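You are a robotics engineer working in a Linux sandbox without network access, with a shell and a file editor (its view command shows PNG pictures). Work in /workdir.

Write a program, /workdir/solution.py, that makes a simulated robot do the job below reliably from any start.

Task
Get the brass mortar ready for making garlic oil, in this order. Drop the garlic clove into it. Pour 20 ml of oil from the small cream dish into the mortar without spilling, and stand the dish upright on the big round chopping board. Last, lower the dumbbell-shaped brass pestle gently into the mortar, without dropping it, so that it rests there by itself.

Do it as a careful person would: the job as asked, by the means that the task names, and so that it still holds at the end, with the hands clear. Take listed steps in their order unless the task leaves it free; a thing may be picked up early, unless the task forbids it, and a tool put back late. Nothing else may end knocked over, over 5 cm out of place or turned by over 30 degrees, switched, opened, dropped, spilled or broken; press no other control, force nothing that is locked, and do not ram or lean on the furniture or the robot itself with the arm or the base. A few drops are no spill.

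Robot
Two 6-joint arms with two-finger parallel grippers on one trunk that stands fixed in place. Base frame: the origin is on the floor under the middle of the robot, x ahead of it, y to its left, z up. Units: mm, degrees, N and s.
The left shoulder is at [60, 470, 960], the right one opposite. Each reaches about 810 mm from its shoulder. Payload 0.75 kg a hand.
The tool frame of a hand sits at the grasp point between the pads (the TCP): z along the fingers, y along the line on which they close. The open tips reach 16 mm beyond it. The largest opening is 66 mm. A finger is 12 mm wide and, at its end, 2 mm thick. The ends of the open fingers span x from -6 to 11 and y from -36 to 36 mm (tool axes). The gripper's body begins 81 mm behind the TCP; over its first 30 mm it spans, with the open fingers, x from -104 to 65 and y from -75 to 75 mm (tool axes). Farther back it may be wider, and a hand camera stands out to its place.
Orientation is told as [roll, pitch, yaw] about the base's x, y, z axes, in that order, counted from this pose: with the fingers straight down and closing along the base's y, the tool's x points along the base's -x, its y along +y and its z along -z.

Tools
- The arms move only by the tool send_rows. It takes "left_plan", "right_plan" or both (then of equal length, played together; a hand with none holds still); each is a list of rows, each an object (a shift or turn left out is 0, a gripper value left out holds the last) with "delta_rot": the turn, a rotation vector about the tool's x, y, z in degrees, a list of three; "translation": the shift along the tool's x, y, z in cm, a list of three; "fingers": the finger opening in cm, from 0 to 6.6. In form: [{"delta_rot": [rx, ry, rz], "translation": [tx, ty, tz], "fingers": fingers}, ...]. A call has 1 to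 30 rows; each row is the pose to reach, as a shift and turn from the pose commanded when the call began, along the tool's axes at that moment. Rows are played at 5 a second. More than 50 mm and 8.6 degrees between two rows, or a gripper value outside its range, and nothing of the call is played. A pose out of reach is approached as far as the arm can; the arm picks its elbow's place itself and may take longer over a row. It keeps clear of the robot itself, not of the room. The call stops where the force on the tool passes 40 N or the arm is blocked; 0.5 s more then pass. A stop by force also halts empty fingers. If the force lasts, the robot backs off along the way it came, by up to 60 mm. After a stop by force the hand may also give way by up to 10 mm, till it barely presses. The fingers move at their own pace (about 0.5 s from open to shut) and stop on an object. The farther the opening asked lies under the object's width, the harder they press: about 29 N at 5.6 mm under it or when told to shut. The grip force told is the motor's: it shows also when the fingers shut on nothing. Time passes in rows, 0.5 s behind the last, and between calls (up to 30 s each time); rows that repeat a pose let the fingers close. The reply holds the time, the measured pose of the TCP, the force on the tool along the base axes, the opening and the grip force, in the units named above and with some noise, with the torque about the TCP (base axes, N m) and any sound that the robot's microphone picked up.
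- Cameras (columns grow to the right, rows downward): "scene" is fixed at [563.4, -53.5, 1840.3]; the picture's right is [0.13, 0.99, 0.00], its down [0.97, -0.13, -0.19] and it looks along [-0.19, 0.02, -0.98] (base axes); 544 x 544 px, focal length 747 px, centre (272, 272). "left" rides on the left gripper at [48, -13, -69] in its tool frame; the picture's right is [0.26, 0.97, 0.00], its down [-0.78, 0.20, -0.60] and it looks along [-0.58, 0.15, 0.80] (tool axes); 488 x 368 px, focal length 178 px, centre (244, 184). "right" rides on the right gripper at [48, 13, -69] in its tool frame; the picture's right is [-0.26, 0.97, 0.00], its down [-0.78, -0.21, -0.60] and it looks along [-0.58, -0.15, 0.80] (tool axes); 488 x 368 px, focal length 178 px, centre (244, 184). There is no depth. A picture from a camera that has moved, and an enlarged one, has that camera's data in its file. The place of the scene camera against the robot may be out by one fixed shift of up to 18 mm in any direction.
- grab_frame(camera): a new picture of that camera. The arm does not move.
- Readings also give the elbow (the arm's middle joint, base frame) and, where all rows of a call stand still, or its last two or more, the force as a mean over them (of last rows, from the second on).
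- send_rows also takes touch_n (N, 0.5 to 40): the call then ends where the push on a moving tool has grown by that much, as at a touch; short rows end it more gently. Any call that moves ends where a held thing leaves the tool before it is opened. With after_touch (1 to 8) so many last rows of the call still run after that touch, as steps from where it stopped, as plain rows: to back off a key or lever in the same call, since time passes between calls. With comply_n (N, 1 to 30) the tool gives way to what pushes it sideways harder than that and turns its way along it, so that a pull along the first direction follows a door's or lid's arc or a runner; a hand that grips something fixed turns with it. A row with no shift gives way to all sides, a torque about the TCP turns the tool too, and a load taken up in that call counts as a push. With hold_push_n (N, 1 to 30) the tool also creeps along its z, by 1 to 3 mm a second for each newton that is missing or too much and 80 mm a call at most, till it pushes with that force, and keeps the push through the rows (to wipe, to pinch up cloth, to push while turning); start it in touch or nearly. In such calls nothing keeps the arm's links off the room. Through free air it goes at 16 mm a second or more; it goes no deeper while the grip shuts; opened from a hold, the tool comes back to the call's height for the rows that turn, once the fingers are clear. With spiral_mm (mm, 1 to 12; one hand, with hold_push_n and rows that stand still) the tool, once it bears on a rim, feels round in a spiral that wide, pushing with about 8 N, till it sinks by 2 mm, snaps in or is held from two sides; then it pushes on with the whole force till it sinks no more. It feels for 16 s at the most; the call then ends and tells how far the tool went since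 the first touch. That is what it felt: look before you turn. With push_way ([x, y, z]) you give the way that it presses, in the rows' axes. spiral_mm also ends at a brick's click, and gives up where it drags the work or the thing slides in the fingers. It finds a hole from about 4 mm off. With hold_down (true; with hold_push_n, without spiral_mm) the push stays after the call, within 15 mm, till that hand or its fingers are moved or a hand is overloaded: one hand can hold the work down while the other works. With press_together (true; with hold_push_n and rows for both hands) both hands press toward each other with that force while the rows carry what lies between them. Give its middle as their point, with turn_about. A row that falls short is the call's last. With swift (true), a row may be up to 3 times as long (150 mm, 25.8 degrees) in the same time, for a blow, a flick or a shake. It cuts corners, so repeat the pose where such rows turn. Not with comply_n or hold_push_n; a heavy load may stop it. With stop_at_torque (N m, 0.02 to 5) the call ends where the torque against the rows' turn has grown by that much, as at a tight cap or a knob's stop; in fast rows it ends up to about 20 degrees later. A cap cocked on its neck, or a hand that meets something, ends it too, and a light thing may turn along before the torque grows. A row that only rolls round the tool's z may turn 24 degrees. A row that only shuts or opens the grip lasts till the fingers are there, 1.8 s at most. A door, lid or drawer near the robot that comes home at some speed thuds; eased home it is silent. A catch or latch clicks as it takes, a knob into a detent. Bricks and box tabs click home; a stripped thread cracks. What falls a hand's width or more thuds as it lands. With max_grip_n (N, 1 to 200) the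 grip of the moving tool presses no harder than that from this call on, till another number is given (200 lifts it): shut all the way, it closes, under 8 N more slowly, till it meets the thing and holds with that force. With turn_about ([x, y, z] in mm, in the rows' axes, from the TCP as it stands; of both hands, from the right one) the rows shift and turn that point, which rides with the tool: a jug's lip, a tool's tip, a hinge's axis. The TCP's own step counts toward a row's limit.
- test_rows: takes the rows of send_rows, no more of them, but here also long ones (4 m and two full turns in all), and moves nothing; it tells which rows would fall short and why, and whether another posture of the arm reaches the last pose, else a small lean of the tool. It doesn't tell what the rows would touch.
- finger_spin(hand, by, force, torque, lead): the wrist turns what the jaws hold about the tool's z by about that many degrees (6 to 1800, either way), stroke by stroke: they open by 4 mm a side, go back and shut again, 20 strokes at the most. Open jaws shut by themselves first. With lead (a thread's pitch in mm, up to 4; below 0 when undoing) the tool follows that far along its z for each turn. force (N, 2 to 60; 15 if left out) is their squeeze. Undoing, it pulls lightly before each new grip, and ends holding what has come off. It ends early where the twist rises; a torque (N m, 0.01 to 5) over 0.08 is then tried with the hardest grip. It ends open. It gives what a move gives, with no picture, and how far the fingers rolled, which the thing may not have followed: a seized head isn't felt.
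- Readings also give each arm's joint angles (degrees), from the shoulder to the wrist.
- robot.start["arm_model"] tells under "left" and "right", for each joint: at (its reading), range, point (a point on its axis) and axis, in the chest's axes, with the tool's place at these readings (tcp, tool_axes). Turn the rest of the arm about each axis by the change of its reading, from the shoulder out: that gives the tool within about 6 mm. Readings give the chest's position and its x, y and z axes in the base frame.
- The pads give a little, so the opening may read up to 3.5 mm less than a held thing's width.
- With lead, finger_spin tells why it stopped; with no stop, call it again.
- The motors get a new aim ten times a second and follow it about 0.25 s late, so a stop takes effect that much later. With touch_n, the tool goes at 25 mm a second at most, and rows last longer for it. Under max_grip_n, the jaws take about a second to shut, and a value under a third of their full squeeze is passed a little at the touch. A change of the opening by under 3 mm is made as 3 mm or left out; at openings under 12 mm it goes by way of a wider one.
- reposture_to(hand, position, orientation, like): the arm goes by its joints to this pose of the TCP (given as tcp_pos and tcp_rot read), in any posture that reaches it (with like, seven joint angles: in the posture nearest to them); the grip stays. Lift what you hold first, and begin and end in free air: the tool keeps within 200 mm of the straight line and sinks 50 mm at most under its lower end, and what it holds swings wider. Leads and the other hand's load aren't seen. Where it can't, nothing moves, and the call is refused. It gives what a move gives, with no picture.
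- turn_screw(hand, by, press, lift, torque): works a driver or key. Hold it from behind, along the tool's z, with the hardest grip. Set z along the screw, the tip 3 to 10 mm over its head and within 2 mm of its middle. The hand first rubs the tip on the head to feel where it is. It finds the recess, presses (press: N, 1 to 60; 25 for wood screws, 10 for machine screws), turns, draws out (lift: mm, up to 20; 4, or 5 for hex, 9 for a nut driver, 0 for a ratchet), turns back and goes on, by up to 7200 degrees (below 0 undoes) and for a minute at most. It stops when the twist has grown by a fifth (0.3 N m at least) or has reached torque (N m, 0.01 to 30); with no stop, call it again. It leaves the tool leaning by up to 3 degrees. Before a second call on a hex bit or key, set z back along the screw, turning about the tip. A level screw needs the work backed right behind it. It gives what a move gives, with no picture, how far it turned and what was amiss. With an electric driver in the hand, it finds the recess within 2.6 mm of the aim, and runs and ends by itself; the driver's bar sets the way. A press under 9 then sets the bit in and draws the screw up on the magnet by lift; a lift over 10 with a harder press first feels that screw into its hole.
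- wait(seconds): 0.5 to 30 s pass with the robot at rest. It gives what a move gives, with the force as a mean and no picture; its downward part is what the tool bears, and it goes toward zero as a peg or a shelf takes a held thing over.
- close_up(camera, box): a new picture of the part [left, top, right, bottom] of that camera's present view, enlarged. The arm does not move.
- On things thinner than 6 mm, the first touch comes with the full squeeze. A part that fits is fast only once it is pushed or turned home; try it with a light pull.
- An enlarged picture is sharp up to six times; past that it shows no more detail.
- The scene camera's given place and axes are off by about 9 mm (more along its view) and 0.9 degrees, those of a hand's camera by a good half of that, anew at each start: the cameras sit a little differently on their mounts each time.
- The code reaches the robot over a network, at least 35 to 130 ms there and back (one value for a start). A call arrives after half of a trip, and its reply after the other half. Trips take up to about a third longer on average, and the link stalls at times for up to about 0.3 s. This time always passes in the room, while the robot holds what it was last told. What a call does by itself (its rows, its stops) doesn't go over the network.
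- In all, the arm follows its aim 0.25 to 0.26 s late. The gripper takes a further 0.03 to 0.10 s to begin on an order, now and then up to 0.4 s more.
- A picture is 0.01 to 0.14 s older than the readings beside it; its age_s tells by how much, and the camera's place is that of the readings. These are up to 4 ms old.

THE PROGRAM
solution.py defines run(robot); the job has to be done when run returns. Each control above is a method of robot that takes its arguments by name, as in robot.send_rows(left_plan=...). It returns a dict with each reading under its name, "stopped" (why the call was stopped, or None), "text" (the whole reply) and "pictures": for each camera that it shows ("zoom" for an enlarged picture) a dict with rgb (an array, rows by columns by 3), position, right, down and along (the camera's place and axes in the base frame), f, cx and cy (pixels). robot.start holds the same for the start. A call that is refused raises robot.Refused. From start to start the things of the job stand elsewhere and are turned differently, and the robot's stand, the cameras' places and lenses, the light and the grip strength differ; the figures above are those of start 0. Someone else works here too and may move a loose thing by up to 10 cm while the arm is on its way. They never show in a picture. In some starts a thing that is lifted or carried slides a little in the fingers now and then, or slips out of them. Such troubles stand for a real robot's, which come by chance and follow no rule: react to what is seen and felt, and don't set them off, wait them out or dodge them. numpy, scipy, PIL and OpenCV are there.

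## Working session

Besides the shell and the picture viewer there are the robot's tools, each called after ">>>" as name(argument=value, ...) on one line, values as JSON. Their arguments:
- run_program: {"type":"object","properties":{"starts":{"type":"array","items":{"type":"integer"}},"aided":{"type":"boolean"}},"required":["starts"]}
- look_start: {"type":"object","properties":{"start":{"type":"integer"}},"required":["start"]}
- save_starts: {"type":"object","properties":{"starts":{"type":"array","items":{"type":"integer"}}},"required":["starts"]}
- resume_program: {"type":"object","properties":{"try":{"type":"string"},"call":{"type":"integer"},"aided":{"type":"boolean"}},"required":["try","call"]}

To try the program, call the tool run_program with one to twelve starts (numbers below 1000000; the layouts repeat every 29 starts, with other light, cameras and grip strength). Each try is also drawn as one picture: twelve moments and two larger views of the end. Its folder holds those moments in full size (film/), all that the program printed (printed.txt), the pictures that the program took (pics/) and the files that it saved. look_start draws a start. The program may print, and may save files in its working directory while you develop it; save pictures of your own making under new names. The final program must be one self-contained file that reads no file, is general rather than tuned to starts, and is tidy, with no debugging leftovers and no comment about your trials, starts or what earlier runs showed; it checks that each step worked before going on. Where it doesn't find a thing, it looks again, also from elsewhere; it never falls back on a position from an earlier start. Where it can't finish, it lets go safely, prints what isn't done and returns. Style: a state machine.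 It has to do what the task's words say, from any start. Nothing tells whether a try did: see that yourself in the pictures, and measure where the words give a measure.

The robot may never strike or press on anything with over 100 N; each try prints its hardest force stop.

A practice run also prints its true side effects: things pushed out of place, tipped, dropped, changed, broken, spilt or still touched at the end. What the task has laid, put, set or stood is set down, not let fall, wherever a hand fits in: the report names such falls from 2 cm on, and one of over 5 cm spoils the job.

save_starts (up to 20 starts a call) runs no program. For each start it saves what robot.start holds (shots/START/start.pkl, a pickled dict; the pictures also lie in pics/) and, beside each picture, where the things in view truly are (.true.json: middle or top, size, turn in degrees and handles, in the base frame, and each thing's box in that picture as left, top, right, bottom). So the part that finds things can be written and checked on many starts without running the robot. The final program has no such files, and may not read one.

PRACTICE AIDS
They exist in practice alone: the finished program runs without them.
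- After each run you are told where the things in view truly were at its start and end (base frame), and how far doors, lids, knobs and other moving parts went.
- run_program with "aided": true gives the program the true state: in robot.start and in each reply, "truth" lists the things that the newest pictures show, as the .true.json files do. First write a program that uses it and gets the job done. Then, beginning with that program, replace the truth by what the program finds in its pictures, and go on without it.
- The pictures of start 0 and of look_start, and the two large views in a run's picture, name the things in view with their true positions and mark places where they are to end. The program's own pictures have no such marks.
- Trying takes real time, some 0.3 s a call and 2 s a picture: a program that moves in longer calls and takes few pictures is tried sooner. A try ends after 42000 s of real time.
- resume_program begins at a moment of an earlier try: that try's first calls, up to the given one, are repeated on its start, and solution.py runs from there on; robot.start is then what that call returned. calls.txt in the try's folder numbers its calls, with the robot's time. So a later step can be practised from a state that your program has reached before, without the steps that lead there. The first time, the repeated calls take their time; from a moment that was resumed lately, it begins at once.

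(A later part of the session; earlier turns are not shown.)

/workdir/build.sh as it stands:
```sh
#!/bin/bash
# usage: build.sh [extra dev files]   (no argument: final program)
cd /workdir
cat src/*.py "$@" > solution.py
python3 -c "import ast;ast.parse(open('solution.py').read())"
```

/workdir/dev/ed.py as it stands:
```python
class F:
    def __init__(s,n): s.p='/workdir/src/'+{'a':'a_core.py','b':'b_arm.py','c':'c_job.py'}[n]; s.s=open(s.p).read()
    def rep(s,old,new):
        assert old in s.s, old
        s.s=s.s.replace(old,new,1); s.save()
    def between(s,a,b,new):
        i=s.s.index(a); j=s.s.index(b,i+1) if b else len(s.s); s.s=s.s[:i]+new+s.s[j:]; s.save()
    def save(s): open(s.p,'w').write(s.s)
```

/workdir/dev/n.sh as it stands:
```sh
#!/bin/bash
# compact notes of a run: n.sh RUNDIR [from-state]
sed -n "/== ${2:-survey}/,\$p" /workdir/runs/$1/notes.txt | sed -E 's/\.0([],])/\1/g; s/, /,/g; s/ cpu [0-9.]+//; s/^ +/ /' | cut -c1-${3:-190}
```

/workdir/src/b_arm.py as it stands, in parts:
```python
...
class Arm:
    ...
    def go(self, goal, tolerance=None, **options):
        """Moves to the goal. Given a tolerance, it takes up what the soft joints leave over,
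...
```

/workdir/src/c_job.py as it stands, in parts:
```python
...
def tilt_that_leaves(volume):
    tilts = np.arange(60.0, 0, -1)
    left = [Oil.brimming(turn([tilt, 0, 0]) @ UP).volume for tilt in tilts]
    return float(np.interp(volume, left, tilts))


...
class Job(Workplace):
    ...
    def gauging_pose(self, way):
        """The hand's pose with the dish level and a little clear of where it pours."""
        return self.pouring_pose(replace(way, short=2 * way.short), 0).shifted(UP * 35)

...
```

```bash
cd /workdir; ./dev/n.sh 023_start3 survey 200 | sed -n '/== drop_clove/,/== pick_dish/p' | cut -c1-170 | head -70; cat dev/inject.py
```

```text
== drop_clove
INJECT drop clove
 #34 l n2 d [0,0,0] -> [483,120.1,982.3] [-1.5,-26.8,-71.8] F [5,-2.9,-5.7] op 30.1 0.0 q [33,25,73,20,62,-45]  t 28.9
 #35 l n2 d [0,0,0] -> [483.5,119.5,985.1] [-1.3,-27,-71.8] F [9.1,-5.5,-2.1] op 0.0 3.8 q [33,25,73,20,62,-45]  t 31.5
 #36 l n8 d [-87.1,-13.8,10.2] -> [497.5,37.1,1017.7] [-2.2,-50.1,-42.9] F [15,-13,1.2] op 0.0 3.6 q [44,22,81,2,27,-1]  t 33.9
RELEASE clove [504.78,32.32,1009.99] tilt 24.01
 #37 l n2 d [0,0,0] -> [497.1,36.7,1017.9] [-2.7,-50.2,-42.5] F [13.2,-11.9,1.5] op 25.1 0.1 q [44,22,81,3,27,-1]  t 35.1
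!! the clove is not in the fingers
 #38 l n10 d [-35.4,-1.9,-53.8] -> [483,49.2,1071.6] [-2.3,-49.7,-42.8] F [1.3,-1.1,-9] op 25.1 0.1 q [44,17,78,2,35,0]  t 37.6
 #39 l n7 d [-24.5,-1.9,-69.3] -> [455.7,75.1,1138] [-2.3,-50,-42.7] F [2.6,-2,-9] op 25.1 0.1 q [45,9,77,1,44,0]  t 39.6
== check_clove
 #40 l n20 d [40.5,20.9,156.3] -> [531.2,22.4,1031.6] [-45.8,1.5,44.7] F [-17.3,15.2,-5.5] op 66.0 0.0 q [43,32,61,5,42,86]  t 44.4
 ? #41 mortar reach 15 merit [2.81] [542.8,-1.9,872.1] moved [0.7,4.4,6] tilt 1.01
 ? #41 clove reach 33 merit [0.59,0.44] [520.1,-18.2,896.7] moved [-23,-16,0.1] tilt 0.93
 #42 l n26 d [-62.1,202.4,-351.5] -> [303.4,344.3,1124.6] [-3.5,-18.9,-25.5] F [10.1,-6.6,5.5] op 66.0 0.0 q [24,-27,106,4,83,-2]  t 50.5
 ? #43 mortar reach 12 merit [2.85] [542.1,-6.3,868.2] moved [-0,-0,2.1] tilt 1.3
 ? #44 mortar reach 15 merit [2.85] [542.1,-6.4,868.2] moved [0,-0.1,2.1] tilt 1.31
 ? #44 clove reach 33 merit [0.41,0.41] [542.3,-33.4,892.7] moved [-0.3,-27.3,0] tilt 1.3
!! the clove is not in the mortar
== pick_clove
 ? #45 clove reach 178.0 merit [1.17,1.09,0.71,0.64,0.63] [541,73.2,874.6] moved [-41.4,-9.7,24.5] tilt 0.0
 ? #46 clove reach 12 merit [0.18,0.15] [547.1,59.5,874.7] moved [6.1,-13.7,0.1] tilt 0.01
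 ? #47 clove reach 12 merit [0.88,0.18,0.02] [728.1,-19.3,874.6] moved [0.1,1,-0] tilt 0.07
 ? #48 clove reach 12 merit [0.48,0.22,0.13] [693.4,-62.1,875.1] moved [16.7,3.4,0.4] tilt 0.29
 ? #49 clove reach 178.0 merit [1.61] [465.2,37.2,874.5] moved [-117.2,-45.7,24.4] tilt 0.2
 ? #50 clove reach 12 merit [1.72] [465.4,38.1,874.4] moved [0.2,0.9,-0.1] tilt 0.32
 #51 l n30 d [-176.6,-149.1,219.6] -> [445.2,100.6,985.5] [0.6,-17.7,-87.6] F [-15.3,12.6,-4.4] op 66.0 0.1 q [39,27,67,13,74,-51]  t 61.7
 #52 l n9 d [-31,20.3,33.3] -> [466.9,62.1,964.5] [1,-17.3,-97.2] F [-18.4,15.6,-5.2] op 66.0 0.0 q [40,40,49,14,81,-58]  t 64.2
 cal left [-7.19,0.86,2.79] 0.9
 ? #54 clove reach 30 merit [1.69] [465.3,37.8,874.8] moved [-0.1,-0.3,0.2] tilt 0.02
 ? #55 clove reach 12 merit [1.39] [467,37.7,875.1] moved [1.8,-0.1,0.3] tilt 0.01
 #56 l n6 d [-1.3,2.2,49.2] -> [468,46.6,931] [0.8,-18.2,-97.3] F [-13.3,14,9.3] op 49.1 0.0 q [41,43,50,15,76,-58]  t 66.6
 #57 l n2 d [3.5,-0.1,12.6] -> [468.1,43.6,919.8] [0.7,-17.9,-96.8] F [-8.4,9.2,11.9] op 49.1 0.0 q [42,44,50,15,75,-58]  t 67.5
 ? #58 clove reach 12 merit [1.23] [467.9,38.8,874.6] moved [0.8,1.1,-0.5] tilt 0.26
 #59 l n4 d [5.6,0.1,31.1] -> [466.5,38.6,888.1] [0.9,-17.6,-110.6] F [-22.5,20,9.2] op 50.4 1.1 q [41,50,46,16,77,-72]  t 69.2
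 ? #60 clove reach 12 merit [1.75] [467.5,32.7,872.7] moved [-0.3,-6.1,-2] tilt 0.92
 #61 l n6 d [-3.9,2.7,3] -> [476.2,40.2,888.1] [0.1,-17.9,-86.3] F [11,-2.4,20.9] op 50.6 2.7 q [42,46,53,13,68,-48]  t 71.2
 #62 l n2 d [-5.5,-9.1,3.5] -> [475.7,39.7,888.2] [0.7,-17.8,-85.3] F [15.8,-0.9,22] op 49.9 0.1 q [42,45,54,12,67,-47]  t 72.2
 #63 l n2 d [-4.9,-8.7,3.3] -> [471.7,35.5,888.4] [0.5,-17.6,-85] F [-8.8,20.7,12.4] op 49.3 0.1 q [43,45,54,12,68,-46]  t 73.1
 #64 l n1 d [-1.1,-4.4,2.3] -> [469.6,33.3,888.5] [0.2,-17.9,-85.3] F [7,6.1,17.7] op 49.1 0.0 q [43,46,54,13,68,-46]  t 73.9
 #65 l n1 d [0.8,-2.1,1.9] -> [468.6,32.3,888.3] [0.1,-18.1,-85.5] F [-2.9,15,14.1] op 48.8 0.2 q [43,46,54,13,68,-46]  t 74.7
 ? #66 clove reach 12 merit [1.4] [469.7,31.2,872.6] moved [2.1,-1.6,-0] tilt 0.13
 #67 l n2 d [0,0,0] -> [458.4,26.2,887.8] [-1,-17.8,-86] F [-2.9,11.8,16.8] op 18.9 4.6 q [44,46,54,14,68,-46]  t 79.2
 #68 l n12 d [-27.5,-1.5,-85.7] -> [448.3,18.4,954.3] [-3,-16.5,-86.5] F [-14.6,16,-4.1] op 19.1 4.8 q [45,47,39,13,84,-42]  t 82.2
 #69 l n5 d [0.2,9.3,-25.1] -> [457.1,24,962.3] [-2.2,-16.7,-85.6] F [-8.7,8.5,-7] op 19.1 5.5 q [44,47,37,13,85,-42]  t 83.8
 #70 l n3 d [-2.4,0.9,-15.5] -> [458.1,26.7,967.5] [-1.6,-17,-85.8] F [10.2,-11.8,-2.3] op 19.1 5.2 q [44,46,38,12,84,-42]  t 85.0
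== drop_clove
 #71 l n30 d [-7.1,36.7,-54.5] -> [497.8,41,1025.9] [-3,-50.4,-42.2] F [17.3,-14.6,1.3] op 19.1 4.5 q [44,22,81,4,27,-2]  t 91.8
 ? #72 mortar reach 30 merit [2.4] [564.1,-18,868.4] moved [22,-11.7,2.3] tilt 0.27
 ? #73 mortar reach 12 merit [2.31] [562.8,-16.9,869.8] moved [-1.2,1.1,1.4] tilt 0.36
 #74 l n14 d [-19.8,4.5,72.5] -> [544.2,-4.3,1018.3] [-3,-51.4,-42.5] F [-17.7,16.7,-4.8] op 19.1 5.3 q [44,36,59,4,34,-2]  t 95.4
 #75 l n4 d [15.9,4,17.3] -> [549.3,-5.8,995.9] [-3.3,-49.6,-42.4] F [-18,16.3,-3.3] op 19.1 4.8 q [43,38,58,4,34,-3]  t 96.8
 ? #76 mortar reach 12 merit [2.2] [562.4,-18.7,871.2] moved [-1.2,-1.1,0.9] tilt 0.17
 #77 l n6 d [6.7,-0.1,37.1] -> [568.9,-20.4,965.5] [-2.8,-49.3,-42.2] F [-15.2,15.5,-1.3] op 19.1 4.8 q [43,46,50,3,35,-2]  t 98.6
 #78 l n1 d [-0.6,-4.7,-1] -> [565.8,-24,964.8] [-2.7,-49.5,-42.5] F [7.7,-6.6,4.8] op 19.1 4.8 q [44,46,50,3,34,-2]  t 99.4
RELEASE clove [573.18,-29.98,952.23] tilt 32.55
 #79 l n2 d [0,0,0] -> [565.5,-23.8,961.3] [-2.5,-49.4,-42.7] F [9,-7.1,4.2] op 34.1 0.2 q [44,46,51,3,34,-2]  t 100.4
 #80 l n6 d [-26,-1.7,-61.8] -> [546.5,-5.9,1001.4] [-2.4,-48.1,-42.7] F [20.4,-18.7,-1] op 34.1 0.0 q [44,38,56,3,37,-1]  t 102.2
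== check_clove
 #81 l n20 d [-4.5,16.3,-10.5] -> [551.5,9.2,1011] [-50.1,1.6,45.3] F [8.8,-8.9,-4] op 66.0 0.1 q [42,35,60,5,34,85]  t 106.9
 ? #82 mortar reach 15 merit [2.68] [561.5,-19.6,873.2] moved [-0.6,-0.7,1.9] tilt 0.63
 ? #82 clove reach 33 merit [2.68] [574.1,-12.8,897] moved [12.3,7,-0.7] tilt 0.8
 #83 l n26 d [-60.6,174.4,-396.6] -> [297.2,350.6,1135.7] [-3.7,-21,-25.6] F [8.2,-5.6,5.5] op 66.0 0.0 q [23,-30,106,5,83,-3]  t 113.0
 ? #84 mortar reach 12 merit [2.76] [559.6,-25.3,867.1] moved [-2.5,-6.3,-4.1] tilt 1.43
== pick_dish

# ---- injected troubles (dev only), chosen by the scenario number
import zlib as _z
_DONE=set()
def _once(k):
    if k in _DONE: return False
    _DONE.add(k); return True
def _stale(job,model,d):
    job.places[model]=job.places[model].shifted([*d,0]); say('INJECT stale',model.name,d)
SCEN=None
_reach=Workplace.reach_for
def _reach_for(s,arm,model,*a):
    d={CLOVE:(-20,75),DISH:(-70,-50),PESTLE:(-60,-60)}[model]
    if SCEN=='stale' and _once(model): _stale(s,model,d)
    return _reach(s,arm,model,*a)
Workplace.reach_for=_reach_for
for _n,_d in (('drop_clove',(-30,70)),('pour',(-50,-60))):
    def _mk(f,n=_n,d=_d):
        def g(s):
            if SCEN=='stale' and _once(n): _stale(s,MORTAR,d)
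            if SCEN=='drop' and n=='drop_clove' and _once(n):
                say('INJECT drop clove'); s.left.fingers(30); s.left.fingers(0)
            return f(s)
        return g
    setattr(Job,_n,_mk(getattr(Job,_n)))
_lift=Arm.lift
def _lift2(s,rise):
    if SCEN=='drop' and _once('pestle'):
        _lift(s,12); say('INJECT drop pestle'); s.fingers(40); s.go(s.pose.shifted(-s.pose.axis*45),speed=40) if False else None
        h=s.held; s.held=None; s.go(s.pose.shifted(-s.pose.axis*50),speed=40); s.fingers(0); s.held=h
    if SCEN=='slide' and _once('pestle'):
        say('INJECT slide pestle'); h=s.held; s.held=None; s.fingers(40); s.go(s.pose.shifted(UP*20),3,speed=30); s.fingers(0,max_grip_n=7); s.fingers(0,max_grip_n=200); s.held=h
    _lift(s,rise)
Arm.lift=_lift2
_run0=run
def run(robot):
    global SCEN
    d=[t for t in robot.start['truth'] if t['name']=='oil dish'][0]['centre']
    SCEN={606:'stale',594:'drop',622:'slide',487:'stale',518:'drop'}.get(round(d[0]),'none'); print('scenario',SCEN)
    _run0(robot)
```

```bash
cd /workdir; grep -hiE 'bias|reached|poured' runs/021_start2911/notes.txt; for d in runs/018_* runs/019_* runs/020_* runs/021_*; do echo $d; grep -hiE 'bias|reached|poured' $d/notes.txt | tr '\n' ';' | cut -c1-330; echo; done 2>/dev/null | paste - - | cut -c6-; cd dev; python3 - <<'E'
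from stress import *
for v in (56,50,45,40,35,30,25): print(v, round(tilt_that_leaves(v),1))
E
```

```text
POURED 0.0 left 54.88 tilt None bias 0.0
POURED 7.0 left 47.51 tilt 22.79 bias 0.0
POURED 16.29 left 37.73 tilt 26.38 bias 2.59
POURED 18.95 left 34.93 tilt 27.32 bias 2.7
018_start1008	POURED 0.0 left 53.66 tilt None bias 0.0;POURED 5.19 left 48.2 tilt 23.21 bias 0.0;POURED 17.98 left 34.73 tilt 27.3 bias 3.24;POURED 18.45 left 34.25 tilt 28.09 bias 2.49;
/018_start19
D 0.0 left 53.99 tilt None bias 0.0;POURED 7.55 left 46.04 tilt 23.1 bias 0.0;POURED 17.72 left 35.33 tilt 26.35 bias 2.39;POURED 19.95 left 32.99 tilt 27.08 bias 1.77;	
018_start6	POURED 0.0 left 53.65 tilt None bias 0.0;POURED 8.52 left 44.68 tilt 23.43 bias 0.0;POURED 15.8 left 37.02 tilt 26.32 bias 2.24;POURED 18.29 left 34.4 tilt 27.75 bias 2.38;POURED 21.17 left 31.36 tilt 28.52 bias 2.81;
/018_start6013
D 0.0 left 53.99 tilt None bias 0.0;POURED 7.69 left 45.89 tilt 23.4 bias 0.0;POURED 18.5 left 34.52 tilt 26.73 bias 2.64;	
019_start1	
019_start1008	
019_start2	
019_start3	
019_start5	
019_start6013	
020_start1	POURED 0.0 left 54.2 tilt None bias 0.0;POURED 9.39 left 44.32 tilt 23.32 bias 0.0;POURED 16.09 left 37.26 tilt 26.02 bias 2.01;POURED 19.96 left 33.18 tilt 26.98 bias 2.17;
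/020_start1008
D 0.0 left 54.64 tilt None bias 0.0;POURED 9.11 left 45.05 tilt 23.28 bias 0.0;POURED 18.88 left 34.77 tilt 26.07 bias 2.23;	
020_start2	POURED 0.0 left 45.84 tilt None bias 0.0;POURED 14.59 left 30.48 tilt 26.06 bias 0.0;POURED 19.8 left 25.0 tilt 27.86 bias -0.47;
/020_start3
D 0.0 left 54.1 tilt None bias 0.0;POURED 6.14 left 47.65 tilt 22.99 bias 0.0;POURED 16.09 left 37.17 tilt 26.7 bias 2.83;POURED 19.0 left 34.11 tilt 27.87 bias 2.81;	
020_start5	POURED 0.0 left 53.94 tilt None bias 0.0;POURED 11.92 left 41.4 tilt 23.1 bias 0.0;POURED 15.96 left 37.15 tilt 25.39 bias 0.75;POURED 19.35 left 33.57 tilt 26.64 bias 1.49;
/020_start6013
D 0.0 left 53.76 tilt None bias 0.0;POURED 8.15 left 45.18 tilt 23.42 bias 0.0;POURED 20.35 left 32.34 tilt 26.42 bias 2.41;	
021_start11615	POURED 0.0 left 53.67 tilt None bias 0.0;POURED 7.46 left 45.81 tilt 23.3 bias 0.0;POURED 17.34 left 35.41 tilt 26.88 bias 2.51;POURED 20.24 left 32.36 tilt 27.9 bias 2.32;
/021_start14516
D 0.0 left 53.92 tilt None bias 0.0;POURED 11.12 left 42.22 tilt 23.62 bias 0.0;POURED 15.02 left 38.12 tilt 25.97 bias 1.57;POURED 17.96 left 35.02 tilt 27.27 bias 2.43;POURED 21.12 left 31.69 tilt 27.87 bias 2.57;	
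021_start17417	POURED 0.0 left 53.58 tilt None bias 0.0;POURED 8.72 left 44.4 tilt 23.57 bias 0.0;POURED 16.21 left 36.52 tilt 26.59 bias 2.29;POURED 18.96 left 33.63 tilt 27.66 bias 2.46;
/021_start20318
D 0.0 left 53.94 tilt None bias 0.0;POURED 6.73 left 46.86 tilt 23.23 bias 0.0;POURED 18.39 left 34.59 tilt 26.81 bias 2.8;	
021_start23220	POURED 0.0 left 53.23 tilt None bias 0.0;POURED 5.58 left 47.36 tilt 23.51 bias 0.0;POURED 15.79 left 36.61 tilt 27.31 bias 3.25;POURED 19.78 left 32.41 tilt 28.78 bias 3.21;
/021_start26121
D 0.0 left 54.19 tilt None bias 0.0;POURED 8.9 left 44.83 tilt 23.17 bias 0.0;POURED 18.28 left 34.95 tilt 26.36 bias 2.03;POURED 20.41 left 32.7 tilt 26.99 bias 1.64;	
021_start29026	POURED 0.0 left 54.36 tilt None bias 0.0;POURED 5.99 left 48.06 tilt 22.73 bias 0.0;POURED 16.0 left 37.52 tilt 26.46 bias 2.71;POURED 20.05 left 33.26 tilt 27.64 bias 2.7;
/021_start2911
D 0.0 left 54.88 tilt None bias 0.0;POURED 7.0 left 47.51 tilt 22.79 bias 0.0;POURED 16.29 left 37.73 tilt 26.38 bias 2.59;POURED 18.95 left 34.93 tilt 27.32 bias 2.7;	
021_start31927	POURED 0.0 left 54.04 tilt None bias 0.0;POURED 7.13 left 46.54 tilt 23.48 bias 0.0;POURED 17.03 left 36.11 tilt 27.36 bias 2.94;POURED 20.79 left 32.16 tilt 28.16 bias 3.08;
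/021_start34828
D 0.0 left 54.09 tilt None bias 0.0;POURED 6.5 left 47.25 tilt 23.02 bias 0.0;POURED 17.82 left 35.33 tilt 26.79 bias 2.72;POURED 20.1 left 32.93 tilt 27.39 bias 2.21;	
021_start5812	POURED 0.0 left 53.65 tilt None bias 0.0;POURED 7.56 left 45.69 tilt 23.28 bias 0.0;POURED 15.78 left 37.04 tilt 26.5 bias 2.45;POURED 19.64 left 32.98 tilt 27.63 bias 2.57;
/021_start8714
D 0.0 left 54.24 tilt None bias 0.0;POURED 5.37 left 48.59 tilt 22.86 bias 0.0;POURED 15.3 left 38.13 tilt 26.73 bias 3.03;POURED 18.57 left 34.69 tilt 27.99 bias 3.19;	
56 17.4
50 19.4
45 21.1
40 22.9
35 24.7
30 26.7
25 29.0
```

```bash
cd /workdir/dev; python3 - <<'E'
from ed import F
c=F('c')
c.rep('''        for _ in range(10):
            arm.go(self.gauging_pose(way), 12''','''        for tips in range(10):
            arm.go(self.gauging_pose(way), 12''')
c.rep('''                self.tilt_bias = reached - tilt_that_leaves(self.oil_left) if run_out > 1 else self.tilt_bias + 0.6
''','''                surprise = reached - tilt_that_leaves(self.oil_left) - self.tilt_bias
                self.tilt_bias += surprise / tips if run_out > 1 else 0.6
''')
E
cd ..; ./build.sh dev/trace.py
```

```text
(no output)
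```

>>> run_program(starts=[35,64,93,1])

```text
start 35: the program ran to its end; ended at 273 s after 217 calls; force stops 0; side effects: none; picture: runs/024_start35/film.png
truly, at the start (base frame, mm): garlic clove middle [483.0, 165.0, 874.0], turned -88.0 degrees; brass mortar middle [545.0, 45.0, 905.0], turned -90.0 degrees; oil dish middle [534.0, -119.0, 867.0], turned 104.0 degrees; chopping board middle [585.0, 135.0, 858.0], turned -90.0 degrees; pestle middle [655.0, -100.0, 934.0], turned -90.0 degrees; dish rag middle [479.0, -296.0, 868.0], its own corners [[519.0, -229.0, 854.0], [484.0, -316.0, 853.0], [414.0, -348.0, 826.0], [410.0, -204.0, 844.0]], 32% lying open; chilli squeeze bottle middle [505.0, -398.0, 955.0], turned -90.0 degrees
truly, at the end (base frame, mm): garlic clove middle [526.0, 59.0, 891.0], turned 109.0 degrees; brass mortar middle [545.0, 45.0, 905.0], turned -90.0 degrees; oil dish middle [437.0, 124.0, 883.0], turned 145.0 degrees; chopping board middle [585.0, 135.0, 858.0], turned -90.0 degrees; pestle middle [563.0, 47.0, 966.0], turned -74.0 degrees; chilli squeeze bottle middle [505.0, -398.0, 955.0], turned -90.0 degrees; dish rag middle [479.0, -296.0, 868.0], its own corners [[519.0, -229.0, 854.0], [484.0, -316.0, 853.0], [414.0, -348.0, 826.0], [410.0, -204.0, 844.0]], 32% lying open; freezer door middle [337.0, -715.0, 1005.0], turned to 0.0 degrees (shut 0.0, open 110.0); water jug middle [695.0, -372.0, 1015.0], turned -90.0 degrees
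truly, parts that move: cabinet drawer slides from 0 (shut) to 260 (open) mm: 0 at the start, 0 to 0 on the way, 0 at the end; tall cabinet door turns from 0 (shut) to 88 (open) degrees: 0 at the start, 0 to 0 on the way, 0 at the end; freezer door turns from 0 (shut) to 110 (open) degrees: 0 at the start, 0 to 0 on the way, 0 at the end
Could not pour the oil into the mortar: the mortar is not to be seen where it was.
Could not pour the oil into the mortar: the mortar is not to be seen where it was.
Could not pour the oil into the mortar: the mortar is not to be seen where it was.
Done: the mortar holds the clove, 19.9 ml of oil and the pestle.

start 64: the program ran to its end; ended at 252 s after 185 calls; force stops 0; side effects: none; picture: runs/024_start64/film.png
truly, at the start (base frame, mm): garlic clove middle [483.0, 165.0, 874.0], turned -88.0 degrees; brass mortar middle [545.0, 45.0, 905.0], turned -90.0 degrees; oil dish middle [534.0, -119.0, 867.0], turned 104.0 degrees; chopping board middle [585.0, 135.0, 858.0], turned -90.0 degrees; pestle middle [655.0, -100.0, 934.0], turned -90.0 degrees; dish rag middle [479.0, -296.0, 868.0], its own corners [[519.0, -229.0, 854.0], [484.0, -316.0, 853.0], [414.0, -348.0, 826.0], [410.0, -204.0, 844.0]], 32% lying open
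truly, at the end (base frame, mm): garlic clove middle [538.0, 23.0, 890.0], turned -89.0 degrees; brass mortar middle [545.0, 45.0, 905.0], turned -90.0 degrees; oil dish middle [435.0, 118.0, 883.0], turned 143.0 degrees; chopping board middle [585.0, 135.0, 858.0], turned -90.0 degrees; pestle middle [558.0, 55.0, 966.0], turned -43.0 degrees; spice jar middle [463.0, -528.0, 1280.0], turned -118.0 degrees; chilli squeeze bottle middle [505.0, -398.0, 955.0], turned -90.0 degrees; spice jar middle [515.0, -496.0, 1278.0], turned -115.0 degrees; spice jar lid middle [515.0, -496.0, 1323.0], turned -115.0 degrees; dish rag middle [479.0, -296.0, 868.0], its own corners [[519.0, -229.0, 854.0], [484.0, -316.0, 853.0], [414.0, -348.0, 826.0], [410.0, -204.0, 844.0]], 32% lying open; spice jar middle [522.0, -572.0, 1280.0], turned -120.0 degrees; spice jar lid middle [522.0, -572.0, 1327.0], turned -120.0 degrees; freezer door middle [337.0, -715.0, 1005.0], turned to 0.0 degrees (shut 0.0, open 110.0); water jug middle [695.0, -372.0, 1015.0], turned -90.0 degrees
truly, parts that move: cabinet drawer slides from 0 (shut) to 260 (open) mm: 0 at the start, 0 to 0 on the way, 0 at the end; tall cabinet door turns from 0 (shut) to 88 (open) degrees: 0 at the start, 0 to 0 on the way, 0 at the end; freezer door turns from 0 (shut) to 110 (open) degrees: 0 at the start, 0 to 0 on the way, 0 at the end
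Done: the mortar holds the clove, 20.8 ml of oil and the pestle.

start 93: the program ran to its end; ended at 264 s after 187 calls; force stops 0; side effects: none; picture: runs/024_start93/film.png
truly, at the start (base frame, mm): garlic clove middle [483.0, 165.0, 874.0], turned -88.0 degrees; brass mortar middle [545.0, 45.0, 905.0], turned -90.0 degrees; oil dish middle [534.0, -119.0, 867.0], turned 104.0 degrees; chopping board middle [585.0, 135.0, 858.0], turned -90.0 degrees; pestle middle [655.0, -100.0, 934.0], turned -90.0 degrees; dish rag middle [479.0, -296.0, 868.0], its own corners [[519.0, -229.0, 854.0], [484.0, -316.0, 853.0], [414.0, -348.0, 826.0], [410.0, -204.0, 844.0]], 32% lying open; chilli squeeze bottle middle [505.0, -398.0, 955.0], turned -90.0 degrees
truly, at the end (base frame, mm): garlic clove middle [547.0, 70.0, 890.0], turned -36.0 degrees; brass mortar middle [545.0, 45.0, 905.0], turned -90.0 degrees; oil dish middle [434.0, 125.0, 883.0], turned 145.0 degrees; chopping board middle [585.0, 135.0, 858.0], turned -90.0 degrees; pestle middle [545.0, 39.0, 966.0], turned -84.0 degrees; chilli squeeze bottle middle [505.0, -398.0, 955.0], turned -90.0 degrees; dish rag middle [479.0, -296.0, 868.0], its own corners [[519.0, -229.0, 854.0], [484.0, -316.0, 853.0], [414.0, -348.0, 826.0], [410.0, -204.0, 844.0]], 32% lying open; freezer door middle [337.0, -715.0, 1005.0], turned to 0.0 degrees (shut 0.0, open 110.0); water jug middle [695.0, -372.0, 1015.0], turned -90.0 degrees
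truly, parts that move: cabinet drawer slides from 0 (shut) to 260 (open) mm: 0 at the start, 0 to 0 on the way, 0 at the end; tall cabinet door turns from 0 (shut) to 88 (open) degrees: 0 at the start, 0 to 0 on the way, 0 at the end; freezer door turns from 0 (shut) to 110 (open) degrees: 0 at the start, 0 to 0 on the way, 0 at the end
Done: the mortar holds the clove, 19.2 ml of oil and the pestle.

start 1: the program ran to its end; ended at 337 s after 249 calls; force stops 0; side effects: none; picture: runs/024_start1/film.png
truly, at the start (base frame, mm): garlic clove middle [483.0, 115.0, 874.0], turned -88.0 degrees; brass mortar middle [545.0, -5.0, 905.0], turned -90.0 degrees; oil dish middle [606.0, -257.0, 867.0], turned 73.0 degrees; chopping board middle [585.0, 85.0, 858.0], turned -90.0 degrees; pestle middle [655.0, -150.0, 934.0], turned -90.0 degrees; dish rag middle [479.0, -346.0, 868.0], its own corners [[519.0, -279.0, 854.0], [484.0, -366.0, 853.0], [414.0, -398.0, 826.0], [410.0, -254.0, 844.0]], 32% lying open
truly, at the end (base frame, mm): garlic clove middle [537.0, -20.0, 890.0], turned 151.0 degrees; brass mortar middle [545.0, -5.0, 905.0], turned -90.0 degrees; oil dish middle [462.0, 97.0, 883.0], turned 127.0 degrees; chopping board middle [585.0, 85.0, 858.0], turned -90.0 degrees; pestle middle [547.0, 8.0, 966.0], turned -73.0 degrees; chilli squeeze bottle middle [505.0, -448.0, 955.0], turned -90.0 degrees; spice jar middle [463.0, -578.0, 1280.0], turned -118.0 degrees; dish rag middle [479.0, -346.0, 868.0], its own corners [[519.0, -279.0, 854.0], [484.0, -366.0, 853.0], [414.0, -398.0, 826.0], [410.0, -254.0, 844.0]], 32% lying open; spice jar lid middle [463.0, -578.0, 1327.0], turned -118.0 degrees; spice jar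 lid middle [442.0, -640.0, 1323.0], turned -132.0 degrees; sink scraper middle [628.0, 396.0, 859.0], turned -88.0 degrees; water jug middle [695.0, -422.0, 1015.0], turned -90.0 degrees; freezer door middle [337.0, -765.0, 1005.0], turned to 0.0 degrees (shut 0.0, open 110.0)
truly, parts that move: cabinet drawer slides from 0 (shut) to 260 (open) mm: 0 at the start, 0 to 0 on the way, 0 at the end; tall cabinet door turns from 0 (shut) to 88 (open) degrees: 0 at the start, 0 to 0 on the way, 0 at the end; freezer door turns from 0 (shut) to 110 (open) degrees: 0 at the start, 0 to 0 on the way, 0 at the end
Could not pour the oil into the mortar: the level of the oil is not clear.
Done: the mortar holds the clove, 19.7 ml of oil and the pestle.
```

```bash
cd /workdir; ./dev/n.sh 024_start35 pour 170 | sed -n '1,/== set_dish/p' | head -90; for s in 35 64 93 1; do echo; ./dev/n.sh 024_start$s set_pestle 200 | grep -v ' ? ' | sed -n '1,/RELEASE/p' | cut -c1-170; done
```

```text
== pour
 #69 r n23 d [93.5,51.3,-7.3] -> [511.6,-48.7,1053.6] [30.1,11.8,-47.7] F [-23.2,-18.7,-11.2] op 4.8 23.8 q [39,36,44,12,71,89]  t 76.3
 ? #70 dish reach 6 merit [1.62] [544.5,-19.4,1055.3] moved [4.7,-4.8,-2.1] tilt 3.66
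 ? #71 mortar reach 30 merit [2.68] [552.2,37.8,855.8] moved [10,1.5,-13.4] tilt 0.33
 ? #72 mortar reach 12 merit [2.7] [551.2,36.7,858.3] moved [-1,-1.1,2.5] tilt 0.77
 #73 r n8 d [-12.7,-5.5,34.9] -> [523.2,-41.1,1018.9] [26,13.3,-47.9] F [-26.9,-19.9,-10.9] op 4.8 23.5 q [38,44,35,14,76,89]  t 78.9
 ? #74 mortar reach 12 merit [2.05] [554.4,38.3,858.5] moved [0.7,0.9,-0.6] tilt 0.24
 ? #76 dish reach 6 merit [1.52] [555.9,-11.7,1017.5] moved [-0.1,0.2,-0.7] tilt 0.27
 ~ #76 oil 53.39 dish tilt 0.27 oil tilt 0.48 off 0.21
 ? #78 dish reach 6 merit [1.51] [556.3,-11.3,1017.2] moved [0.2,0.3,-0.4] tilt 0.62
 ~ #78 oil 53.7 dish tilt 0.62 oil tilt 0.8 off 0.35
 ? #80 dish reach 6 merit [1.52] [556.8,-10.9,1017] moved [5.5,-4.1,-1.2] tilt 0.68
 ~ #80 oil 53.48 dish tilt 0.68 oil tilt 0.74 off 0.35
OIL 53.52 poured before 0.0 bias 0.0
 #81 r n8 d [-4.5,9,27.3] -> [539.9,-29.1,998.6] [28.2,2.5,-48] F [-24.3,-22.4,-10.1] op 4.8 24.1 q [42,48,31,2,73,90]  t 87.2
 ? #82 dish reach 6 merit [1.63] [572.9,0.5,998.4] moved [4.6,-5.7,0.1] tilt 10.52
 #83 r n14 d [3.1,-4.8,8.9] -> [538.7,-24.5,967.6] [29.7,-7.9,-47.5] F [18.6,18.9,2.9] op 4.8 24.3 q [46,46,42,-9,63,93]  t 90.8
 #84 r n8 d [-3.1,8.4,-19.4] -> [537.1,-25.9,981.4] [31.3,-9.9,-47.6] F [23.9,24.8,2.7] op 4.8 24.2 q [46,43,44,-12,62,94]  t 92.9
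 #86 r n8 d [-5.4,8.1,-12.1] -> [536,-28.1,1014.1] [30.1,1.6,-47.9] F [-17.3,-14.1,-10.7] op 4.8 24.0 q [42,45,34,1,71,91]  t 97.7
 #87 r n8 d [-3.9,-12.9,-13.6] -> [528.9,-42,1009] [25.5,13,-49.5] F [23.2,19.9,4.2] op 4.8 24.4 q [38,45,35,13,75,90]  t 99.9
 ? #88 mortar reach 12 merit [1.03] [553.1,39.9,859.8] moved [-1,1,1] tilt 0.63
 ? #90 dish reach 6 merit [1.45] [562.5,-12.2,1005.9] moved [5.7,-4.3,-2.1] tilt 0.42
 ~ #90 oil 45.14 dish tilt 0.42 oil tilt 0.59 off 1.0
 ? #92 dish reach 6 merit [1.44] [562.1,-13.1,1006.8] moved [-4.6,4.8,2.8] tilt 0.9
 ~ #92 oil 45.65 dish tilt 0.9 oil tilt 0.62 off 0.31
 ? #94 dish reach 6 merit [1.45] [562.2,-12.5,1006.6] moved [5.4,-4.1,-1.7] tilt 0.27
 ~ #94 oil 45.3 dish tilt 0.27 oil tilt 0.73 off 0.5
OIL 45.36 poured before 0.0 bias 0.0
 #95 r n10 d [2.6,10.2,17.1] -> [535.4,-30.7,1013.8] [29.9,-1.2,-47.7] F [-9.6,-10.8,-5.5] op 4.8 24.0 q [43,44,35,-2,71,91]  t 108.4
 ? #96 dish reach 6 merit [1.67] [569.3,-0.6,1014.5] moved [5.6,-5.1,0.6] tilt 14.73
 #97 r n13 d [3,-9.3,21.9] -> [536.7,-25.3,990.7] [31.9,-11.1,-47.3] F [9.8,9.8,2.9] op 4.8 24.0 q [46,43,43,-13,62,93]  t 111.8
 #98 r n5 d [0.1,-1.8,-0.5] -> [535.8,-26.5,982.9] [31.4,-12.8,-47.2] F [6.6,6.2,-0.5] op 4.8 23.6 q [47,43,45,-15,61,94]  t 113.4
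 #100 r n8 d [-6.5,8.4,-12.8] -> [535.6,-27.9,1012] [30.2,-1.3,-47.4] F [-25.1,-22.8,-9.7] op 4.8 23.8 q [43,45,35,-2,70,90]  t 118.1
 #101 r n10 d [-4.9,-12.2,-17] -> [527.2,-44.4,1010.2] [24.5,12.8,-49.2] F [1.5,2.4,-1.8] op 4.8 24.3 q [38,46,33,13,77,90]  t 120.7
 ? #102 mortar reach 12 merit []
 ? #103 mortar reach 140.0 merit [0.01,0,0,0] [491.7,105.6,868.2] moved [-62.3,67.1,9.1] tilt 0.81
!! the mortar is not to be seen where it was
== pour
 ? #104 mortar reach 500 merit [1,0.5,0.26,0.01,0.01] [543.4,35.4,864.6] moved [-38.8,-91.1,11.4] tilt 0.17
 ? #105 mortar reach 12 merit [1.17] [542.4,36.1,870.1] moved [-1,0.7,5.5] tilt 0.29
 #106 l n1 d [0.9,-0.2,7.5] -> [295.5,351.1,1129.8] [-0.3,-20.2,-26.9] F [-6,4.3,-10.9] op 65.9 0.0 q [26,-30,107,0,83,-1]  t 122.9
 #107 r n7 d [17.9,-9.8,-23.2] -> [505.9,-46.4,1017.5] [24.2,11.9,-58.9] F [26,22.5,6.3] op 4.8 24.4 q [42,37,46,7,70,102]  t 125.3
 ? #108 dish reach 6 merit [1.33] [544.2,-22.1,1013.7] moved [4.4,-5.7,-1.3] tilt 1.31
 ? #109 mortar reach 30 merit []
 ? #110 mortar reach 140.0 merit [0,0,0] [447.7,38.5,870] moved [-94.7,2.4,0.8] tilt 0.04
!! the mortar is not to be seen where it was
== pour
 ? #111 mortar reach 500 merit [1.05,0.59,0.26,0.01,0] [543.1,35.7,862.7] moved [-39.1,-90.8,9.4] tilt 0.22
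 ? #112 mortar reach 12 merit [1.25] [542.4,36,869.3] moved [-0.7,0.4,6.7] tilt 0.39
 #113 l n1 d [-5.7,-0.9,2] -> [299.5,348.3,1128.9] [-0.3,-19.8,-27] F [-6.8,4.9,-10] op 65.9 0.1 q [27,-29,106,0,83,0]  t 127.7
 #114 r n2 d [3.8,3.8,-12.2] -> [503,-46.6,1025.5] [24.6,12,-59.5] F [1,-0.5,-9.9] op 4.8 24.3 q [42,36,46,6,71,103]  t 129.1
 ? #115 dish reach 6 merit [1.43] [541.4,-22.2,1022.6] moved [4,-5.3,-0.6] tilt 0.69
 ? #116 mortar reach 30 merit [0.84] [555.4,38.2,859.3] moved [13,2.1,-10] tilt 0.91
 ? #117 mortar reach 12 merit [0.96] [554.7,38,859.2] moved [-0.7,-0.2,-0.1] tilt 0.5
 ? #118 mortar reach 140.0 merit [0,0] [458.8,63.3,869.8] moved [-83.6,27.3,0.5] tilt 0.19
!! the mortar is not to be seen where it was
== pour
 ? #119 mortar reach 500 merit [0.96,0.58,0.52,0.01,0] [543.1,35.7,864.9] moved [-39,-90.8,11.7] tilt 0.06
 ? #120 mortar reach 12 merit [1.26] [542.3,36.2,869.2] moved [-0.9,0.6,4.3] tilt 0.3
 #121 l n1 d [-1.5,-0.3,-0.5] -> [300.9,347.7,1129.7] [-0.2,-19.8,-27] F [-7.2,4.5,-9.8] op 65.9 0.0 q [27,-28,106,0,83,0]  t 131.7
 #122 r n1 d [1.1,2.8,-3.8] -> [503.8,-45.9,1033.7] [25.9,12,-59.2] F [19.2,15.5,2.6] op 4.8 23.4 q [42,36,46,6,70,103]  t 132.9
 ? #123 dish reach 6 merit [1.39] [542.7,-21,1030.2] moved [4.8,-5.4,-2.8] tilt 0.88
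 ? #124 mortar reach 30 merit [1.74] [555.1,38.3,860.2] moved [12.8,2.1,-9] tilt 1.16
 ? #125 mortar reach 12 merit [2.17] [554.8,38.3,858.2] moved [-0.2,0,-2] tilt 0.58
 #126 r n4 d [-8.6,3.6,15.1] -> [510.8,-47.1,1043.5] [27.3,13.1,-59.1] F [-20.4,-16.4,-9.1] op 4.8 24.0 q [41,36,45,7,70,103]  t 134.7
 #127 r n4 d [-6.6,-6.4,22] -> [517,-45.4,1024.5] [26.1,13,-59.5] F [-10.2,-7,-1.5] op 4.8 24.1 q [41,38,44,8,70,102]  t 136.1
 ? #128 mortar reach 12 merit [1.54] [554,37.6,858.6] moved [-0.4,0.9,1.3] tilt 0.15
 ? #130 dish reach 6 merit [1.43] [556,-21.6,1021.4] moved [-0.4,-1.1,0.8] tilt 0.9
 ~ #130 oil 39.13 dish tilt 0.9 oil tilt 1.84 off 1.01
 ? #132 dish reach 6 merit [1.49] [556,-21.4,1020.9] moved [0,0.1,-0.1] tilt 1.84
 ~ #132 oil 39.14 dish tilt 1.84 oil tilt 1.93 off 0.08
 ? #134 dish reach 6 merit [1.5] [556.2,-21.5,1020.4] moved [0.1,0.1,-0.1] tilt 1.88
 ~ #134 oil 39.19 dish tilt 1.88 oil tilt 1.91 off 0.09
OIL 39.15 poured before 7.75 bias 2.38
 #135 r n11 d [3.3,5.1,31] -> [529,-29.6,998.2] [29.2,-3.6,-57.7] F [-18.6,-21.6,-6.9] op 4.8 23.6 q [46,45,38,-10,70,104]  t 145.0
 ? #136 dish reach 6 merit [1.63] [566.1,-6.6,999.5] moved [-5.1,5.7,1.9] tilt 14.51
 #137 r n14 d [3.6,-3.5,10.1] -> [529.9,-24.9,987.6] [33.2,-13.6,-57.2] F [-3.4,-5.1,1] op 4.8 24.0 q [50,44,43,-22,65,107]  t 148.8
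 #138 r n6 d [-0,-1.3,-0.7] -> [528.9,-25.3,989.2] [33.6,-15.6,-57.5] F [-7,-9.5,-0.8] op 4.8 24.0 q [50,44,44,-25,65,108]  t 150.6
 #140 r n8 d [-5.1,3.9,-5.4] -> [527.9,-27.7,981.6] [29.4,-4.8,-57.5] F [1.5,2.1,-1.2] op 4.6 24.1 q [47,44,42,-12,67,105]  t 155.3
 #141 r n10 d [-10.4,1.9,-39.6] -> [520.4,-41.4,1006] [26,10.7,-59] F [22.6,20.8,3.7] op 4.6 24.1 q [41,40,44,5,68,102]  t 157.9
 #142 r n2 d [2.2,1.4,-12.2] -> [517.2,-44.3,1018.6] [26.6,10.9,-58.8] F [25.3,22.4,5.5] op 4.6 23.9 q [41,38,45,5,69,102]  t 158.9
 ? #143 mortar reach 12 merit [1.13] [552.8,39.6,859.3] moved [-1.5,2.4,0.8] tilt 1.09
 ? #145 dish reach 6 merit [1.42] [555.4,-20.7,1016.6] moved [5.4,-4.9,-2.4] tilt 1.53
 ~ #145 oil 32.44 dish tilt 1.53 oil tilt 0.76 off 0.82
 ? #147 dish reach 6 merit [1.41] [555.2,-21.3,1017.2] moved [-0.3,-0.2,0] tilt 0.58
 ~ #147 oil 32.62 dish tilt 0.58 oil tilt 0.73 off 0.35
 ? #149 dish reach 6 merit [1.43] [554.7,-22.1,1018.3] moved [-0.3,-0.6,0.8] tilt 0.18
 ~ #149 oil 32.71 dish tilt 0.18 oil tilt 0.79 off 0.77
OIL 32.59 poured before 13.65 bias 2.38
== set_dish

== set_pestle
 #190 r n6 d [-30.5,1.1,-17.5] -> [664.3,-106.9,962.1] [1.9,-59.3,9.1] F [-6.7,-5.4,-10.5] op 21.4 23.2 q [37,45,58,-49,30,60]  t 223.9
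 #191 r n6 d [-30.5,1,-17.6] -> [665.5,-106.7,967] [1.6,-59.7,9.2] F [10.2,6.6,-17.7] op 21.4 23.7 q [37,45,57,-49,30,59]  t 225.7
 #192 r n8 d [-3.5,2.7,4.1] -> [668.7,-102.1,983.7] [3.2,-60.8,8] F [1.8,0,-13.2] op 21.4 23.5 q [37,45,54,-47,31,57]  t 227.8
 #193 r n25 d [49,-38,-90] -> [577.3,-156.3,993.9] [-3.6,-62.4,-27.9] F [21.8,23.9,-6.3] op 21.4 24.0 q [48,44,55,-64,77,92]  t 233.4
 #194 r n6 d [-30.6,-2.1,-17.2] -> [573.6,-158.2,1021.8] [0.8,-63.5,-32.4] F [2.5,0.9,-13.1] op 21.4 23.7 q [48,42,54,-64,78,92]  t 235.2
 #195 r n6 d [-30.6,-2.3,-17.3] -> [571.4,-157.3,1056.7] [8.1,-64.6,-39.2] F [2.2,0.3,-12.6] op 21.4 23.4 q [49,40,52,-65,79,91]  t 237.0
 #196 r n5 d [-28,-2,-15.9] -> [565.2,-160.2,1089] [14.7,-65.5,-45.2] F [3.6,3,-11.3] op 21.4 23.5 q [49,37,52,-66,80,91]  t 238.6
 #197 r n22 d [67.8,153.2,-80.1] -> [556.3,19.2,1108.5] [13.4,-68.7,13.9] F [-17.2,-20.6,-8.3] op 21.4 23.5 q [50,35,54,-43,31,52]  t 243.6
 #201 r n8 d [38.5,-0.6,28.6] -> [566.8,29.4,1063.6] [10.7,-65.6,16.9] F [-18.5,-23.2,-7.7] op 21.4 23.1 q [50,40,51,-41,31,50]  t 246.8
 #205 r n8 d [46.7,-3.4,24.9] -> [570.8,33.4,1013.9] [7.2,-61.9,20.5] F [-8.4,-10.9,-1.9] op 21.4 23.6 q [50,44,51,-39,30,49]  t 250.0
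 #206 r n18 d [0,0,0] -> [571.2,32.4,994] [7.3,-62,20] F [1.2,2.9,3.9] op 21.4 23.1 q [50,44,54,-44,28,54]  t 254.2
 #207 r n9 d [0,0,0] -> [571.1,32.7,992.5] [6.8,-62.3,20.9] F [4.1,4.9,5.1] op 21.4 23.1 q [50,44,55,-44,27,55]  t 256.6
 #208 r n9 d [0,0,0] -> [571.2,32.8,992.5] [6.8,-62.4,21] F [1.6,2.9,4.4] op 21.4 23.5 q [50,44,55,-44,27,55]  t 258.9
RELEASE pestle [574.3,34.37,874.6] tilt 2.81

== set_pestle
 #158 r n6 d [-30.4,1,-17.7] -> [667.1,-109.2,962.5] [1.9,-58.8,9.3] F [-6.6,-6.5,-10.6] op 21.5 31.1 q [37,45,57,-47,30,57]  t 202.1
 #159 r n6 d [-30.4,1,-17.8] -> [668.4,-108.3,968.1] [1.6,-59.4,9.7] F [11.7,8.6,-16] op 21.5 31.3 q [37,45,56,-47,30,57]  t 203.9
 #160 r n8 d [-3.5,2.6,4.1] -> [672.1,-104.2,986.4] [2.9,-60.6,8.6] F [0.6,-1.2,-13.4] op 21.5 31.3 q [37,45,53,-45,31,55]  t 206.0
 #161 r n25 d [50,-37.2,-90.8] -> [578,-158.5,995.1] [-4.5,-62.1,-27.5] F [20.4,20.8,-6.3] op 21.5 31.3 q [48,44,54,-63,78,91]  t 211.6
 #162 r n6 d [-30.5,-2.5,-17.4] -> [575.5,-159.7,1021.7] [-0.5,-63.4,-31.5] F [5.6,3.7,-12.4] op 21.5 31.2 q [48,42,54,-64,78,90]  t 213.3
 #163 r n6 d [-30.5,-2.7,-17.3] -> [572,-160.3,1057] [6.6,-64.8,-37.9] F [2.6,1.9,-12] op 21.5 31.4 q [48,40,53,-65,79,90]  t 215.1
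 #164 r n6 d [-29.2,-2.5,-16.5] -> [567.6,-162.5,1091.6] [13.8,-65.7,-44.9] F [6,5.8,-9.9] op 21.5 31.1 q [49,37,51,-66,80,90]  t 216.8
 #165 r n30 d [71.1,151,-91.9] -> [547.5,21.5,1111] [7.5,-71.6,49.2] F [-21.3,-13.9,-7.5] op 21.5 31.8 q [41,32,60,43,23,-44]  t 223.4
 #166 r n6 d [-2.4,9.3,11.9] -> [546.6,37.1,1110] [5.9,-71.7,58] F [-23,-16.5,-8.2] op 21.5 31.5 q [40,36,52,50,31,-52]  t 225.2
 #170 r n8 d [41.6,-6.1,31.9] -> [560.7,51.3,1060.8] [9.5,-63.3,55.3] F [-28.4,-21.4,-10.3] op 21.5 31.8 q [40,46,38,38,40,-38]  t 228.3
 #174 r n8 d [44.3,-3.7,24.5] -> [562.8,52.9,1012] [9.7,-58.8,55.2] F [-17.5,-15.2,-5.1] op 21.1 31.5 q [40,50,39,36,41,-37]  t 231.4
 #175 r n18 d [0,0,0] -> [560.3,53.8,990.3] [9.7,-59.3,55.3] F [7,3.6,3.8] op 21.5 31.5 q [40,49,44,40,36,-42]  t 235.5
 #176 r n9 d [0,0,0] -> [560.4,54.2,990.3] [9.8,-59.5,55.1] F [9.3,6.9,4.7] op 21.1 31.7 q [40,49,45,41,36,-43]  t 237.9
RELEASE pestle [560.22,52.76,873.02] tilt 2.57

== set_pestle
 #161 r n6 d [-30.7,0.8,-17.3] -> [664.4,-109,959.3] [0.8,-59.2,10.4] F [-3.8,-4.9,-10] op 21.6 24.0 q [37,45,59,-49,29,60]  t 216.8
 #162 r n6 d [-30.6,0.7,-17.5] -> [665.1,-107.3,963.9] [0.8,-59.6,10.6] F [14,9.8,-18.2] op 21.6 24.7 q [37,45,58,-49,30,59]  t 218.7
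 #163 r n8 d [-3.5,2.6,4.1] -> [669.3,-104.5,980.4] [2.4,-60.9,9] F [4,2.5,-14.8] op 21.6 24.5 q [37,45,56,-48,30,58]  t 220.9
 #164 r n25 d [49.1,-37,-89.9] -> [577.7,-159.4,992] [-2.7,-62.3,-28.8] F [16.5,16.5,-8.9] op 21.6 24.9 q [48,44,56,-64,76,92]  t 226.5
 #165 r n6 d [-30.7,-1.8,-17.3] -> [573.7,-159.3,1022.4] [2.9,-63.4,-34.2] F [3.1,1.3,-12.8] op 21.6 24.3 q [48,41,56,-64,77,93]  t 228.4
 #166 r n6 d [-30.6,-1.8,-17.4] -> [569.7,-160.6,1057.9] [9.9,-64.5,-40.6] F [3.5,3.6,-11.7] op 21.6 24.6 q [48,38,55,-65,78,92]  t 230.2
 #167 r n6 d [-30.1,-1.8,-17.2] -> [565.2,-162.6,1092.7] [17.5,-65.6,-47.7] F [2.7,0,-12.3] op 21.6 24.3 q [49,36,54,-66,79,92]  t 232.0
 #168 r n20 d [73.6,140.5,-91.5] -> [539.6,11.3,1110.3] [15.1,-68.3,3] F [-15.3,-22.3,-9] op 21.6 24.5 q [54,34,54,-55,41,67]  t 236.7
 #172 r n8 d [43.5,2,27.9] -> [547.4,25.1,1061.8] [11.5,-66.4,6.8] F [-16.6,-22.6,-6.2] op 21.6 24.1 q [54,39,53,-56,39,69]  t 240.1
 #176 r n8 d [44,-5.6,23.8] -> [553.4,26,1017.4] [5.6,-63.1,12.2] F [-2.2,-1.2,1.4] op 21.6 23.9 q [54,43,53,-54,39,67]  t 243.4
 #177 r n18 d [0,0,0] -> [553.6,24.3,993.7] [5.8,-63.3,12.1] F [2.5,3.7,3.3] op 21.6 24.3 q [53,43,57,-59,37,73]  t 247.7
 #178 r n9 d [0,0,0] -> [553.6,24.5,993.7] [5.6,-63.4,12.3] F [-0.4,0.6,3.2] op 21.6 24.4 q [54,44,57,-59,37,73]  t 250.1
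RELEASE pestle [556.72,26.77,877.76] tilt 2.92

== set_pestle
 #225 r n6 d [-29,-1.5,-20] -> [652.5,-149.1,968.2] [-3.6,-54.8,52.4] F [-1.3,-1.2,-10] op 21.3 22.6 q [22,38,66,44,31,-57]  t 297.6
 #226 r n6 d [-28.9,-1.5,-20.2] -> [653.5,-148.1,990.9] [-4.5,-56.7,53.2] F [2.1,0.4,-15.1] op 21.3 22.2 q [22,37,66,44,31,-57]  t 299.5
 #227 r n6 d [-29,-1.3,-20.1] -> [652.3,-150.3,1025.8] [-7.5,-59.5,56.1] F [2.5,2.9,-13] op 21.3 22.4 q [22,34,66,45,31,-58]  t 301.4
 #228 r n6 d [-29,-1.5,-20.1] -> [648.8,-151.2,1060.7] [-10,-61.7,58.3] F [1.5,1.4,-14.7] op 21.3 22.7 q [22,31,65,44,32,-57]  t 303.3
 #229 r n6 d [-28.9,-1.4,-20.3] -> [644.6,-153.2,1096.6] [-13.5,-64.5,61.4] F [4.1,2.1,-12.4] op 21.3 22.6 q [22,29,64,45,32,-57]  t 305.2
 #230 r n21 d [-31.9,181.7,39.1] -> [533.4,-2.7,1124.6] [-15.9,-63.5,79.2] F [-22.4,-17.3,-12.3] op 21.3 22.0 q [38,29,58,37,36,-49]  t 310.1
 #234 r n8 d [45.1,2.1,27.8] -> [540.1,2.7,1078] [-8.9,-60.4,73.2] F [1.7,2.4,1.4] op 21.3 22.5 q [38,32,58,38,37,-49]  t 313.6
 #238 r n9 d [47.6,1.4,31.8] -> [544.6,5.5,1020] [-4.3,-56.4,69.2] F [4.1,1,3.5] op 21.3 22.1 q [38,37,60,38,36,-50]  t 317.3
 #239 r n18 d [0,0,0] -> [544.3,5.5,1001.3] [-4.4,-56.4,69.3] F [3.3,1.6,3.9] op 21.3 22.8 q [38,37,62,41,33,-54]  t 321.5
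 #240 r n9 d [0,0,0] -> [544.7,6,1000.7] [-4.3,-56.8,69] F [5.4,3.7,4.6] op 21.3 22.9 q [38,37,63,42,33,-54]  t 324.0
RELEASE pestle [549.13,12.67,887.86] tilt 2.21
```

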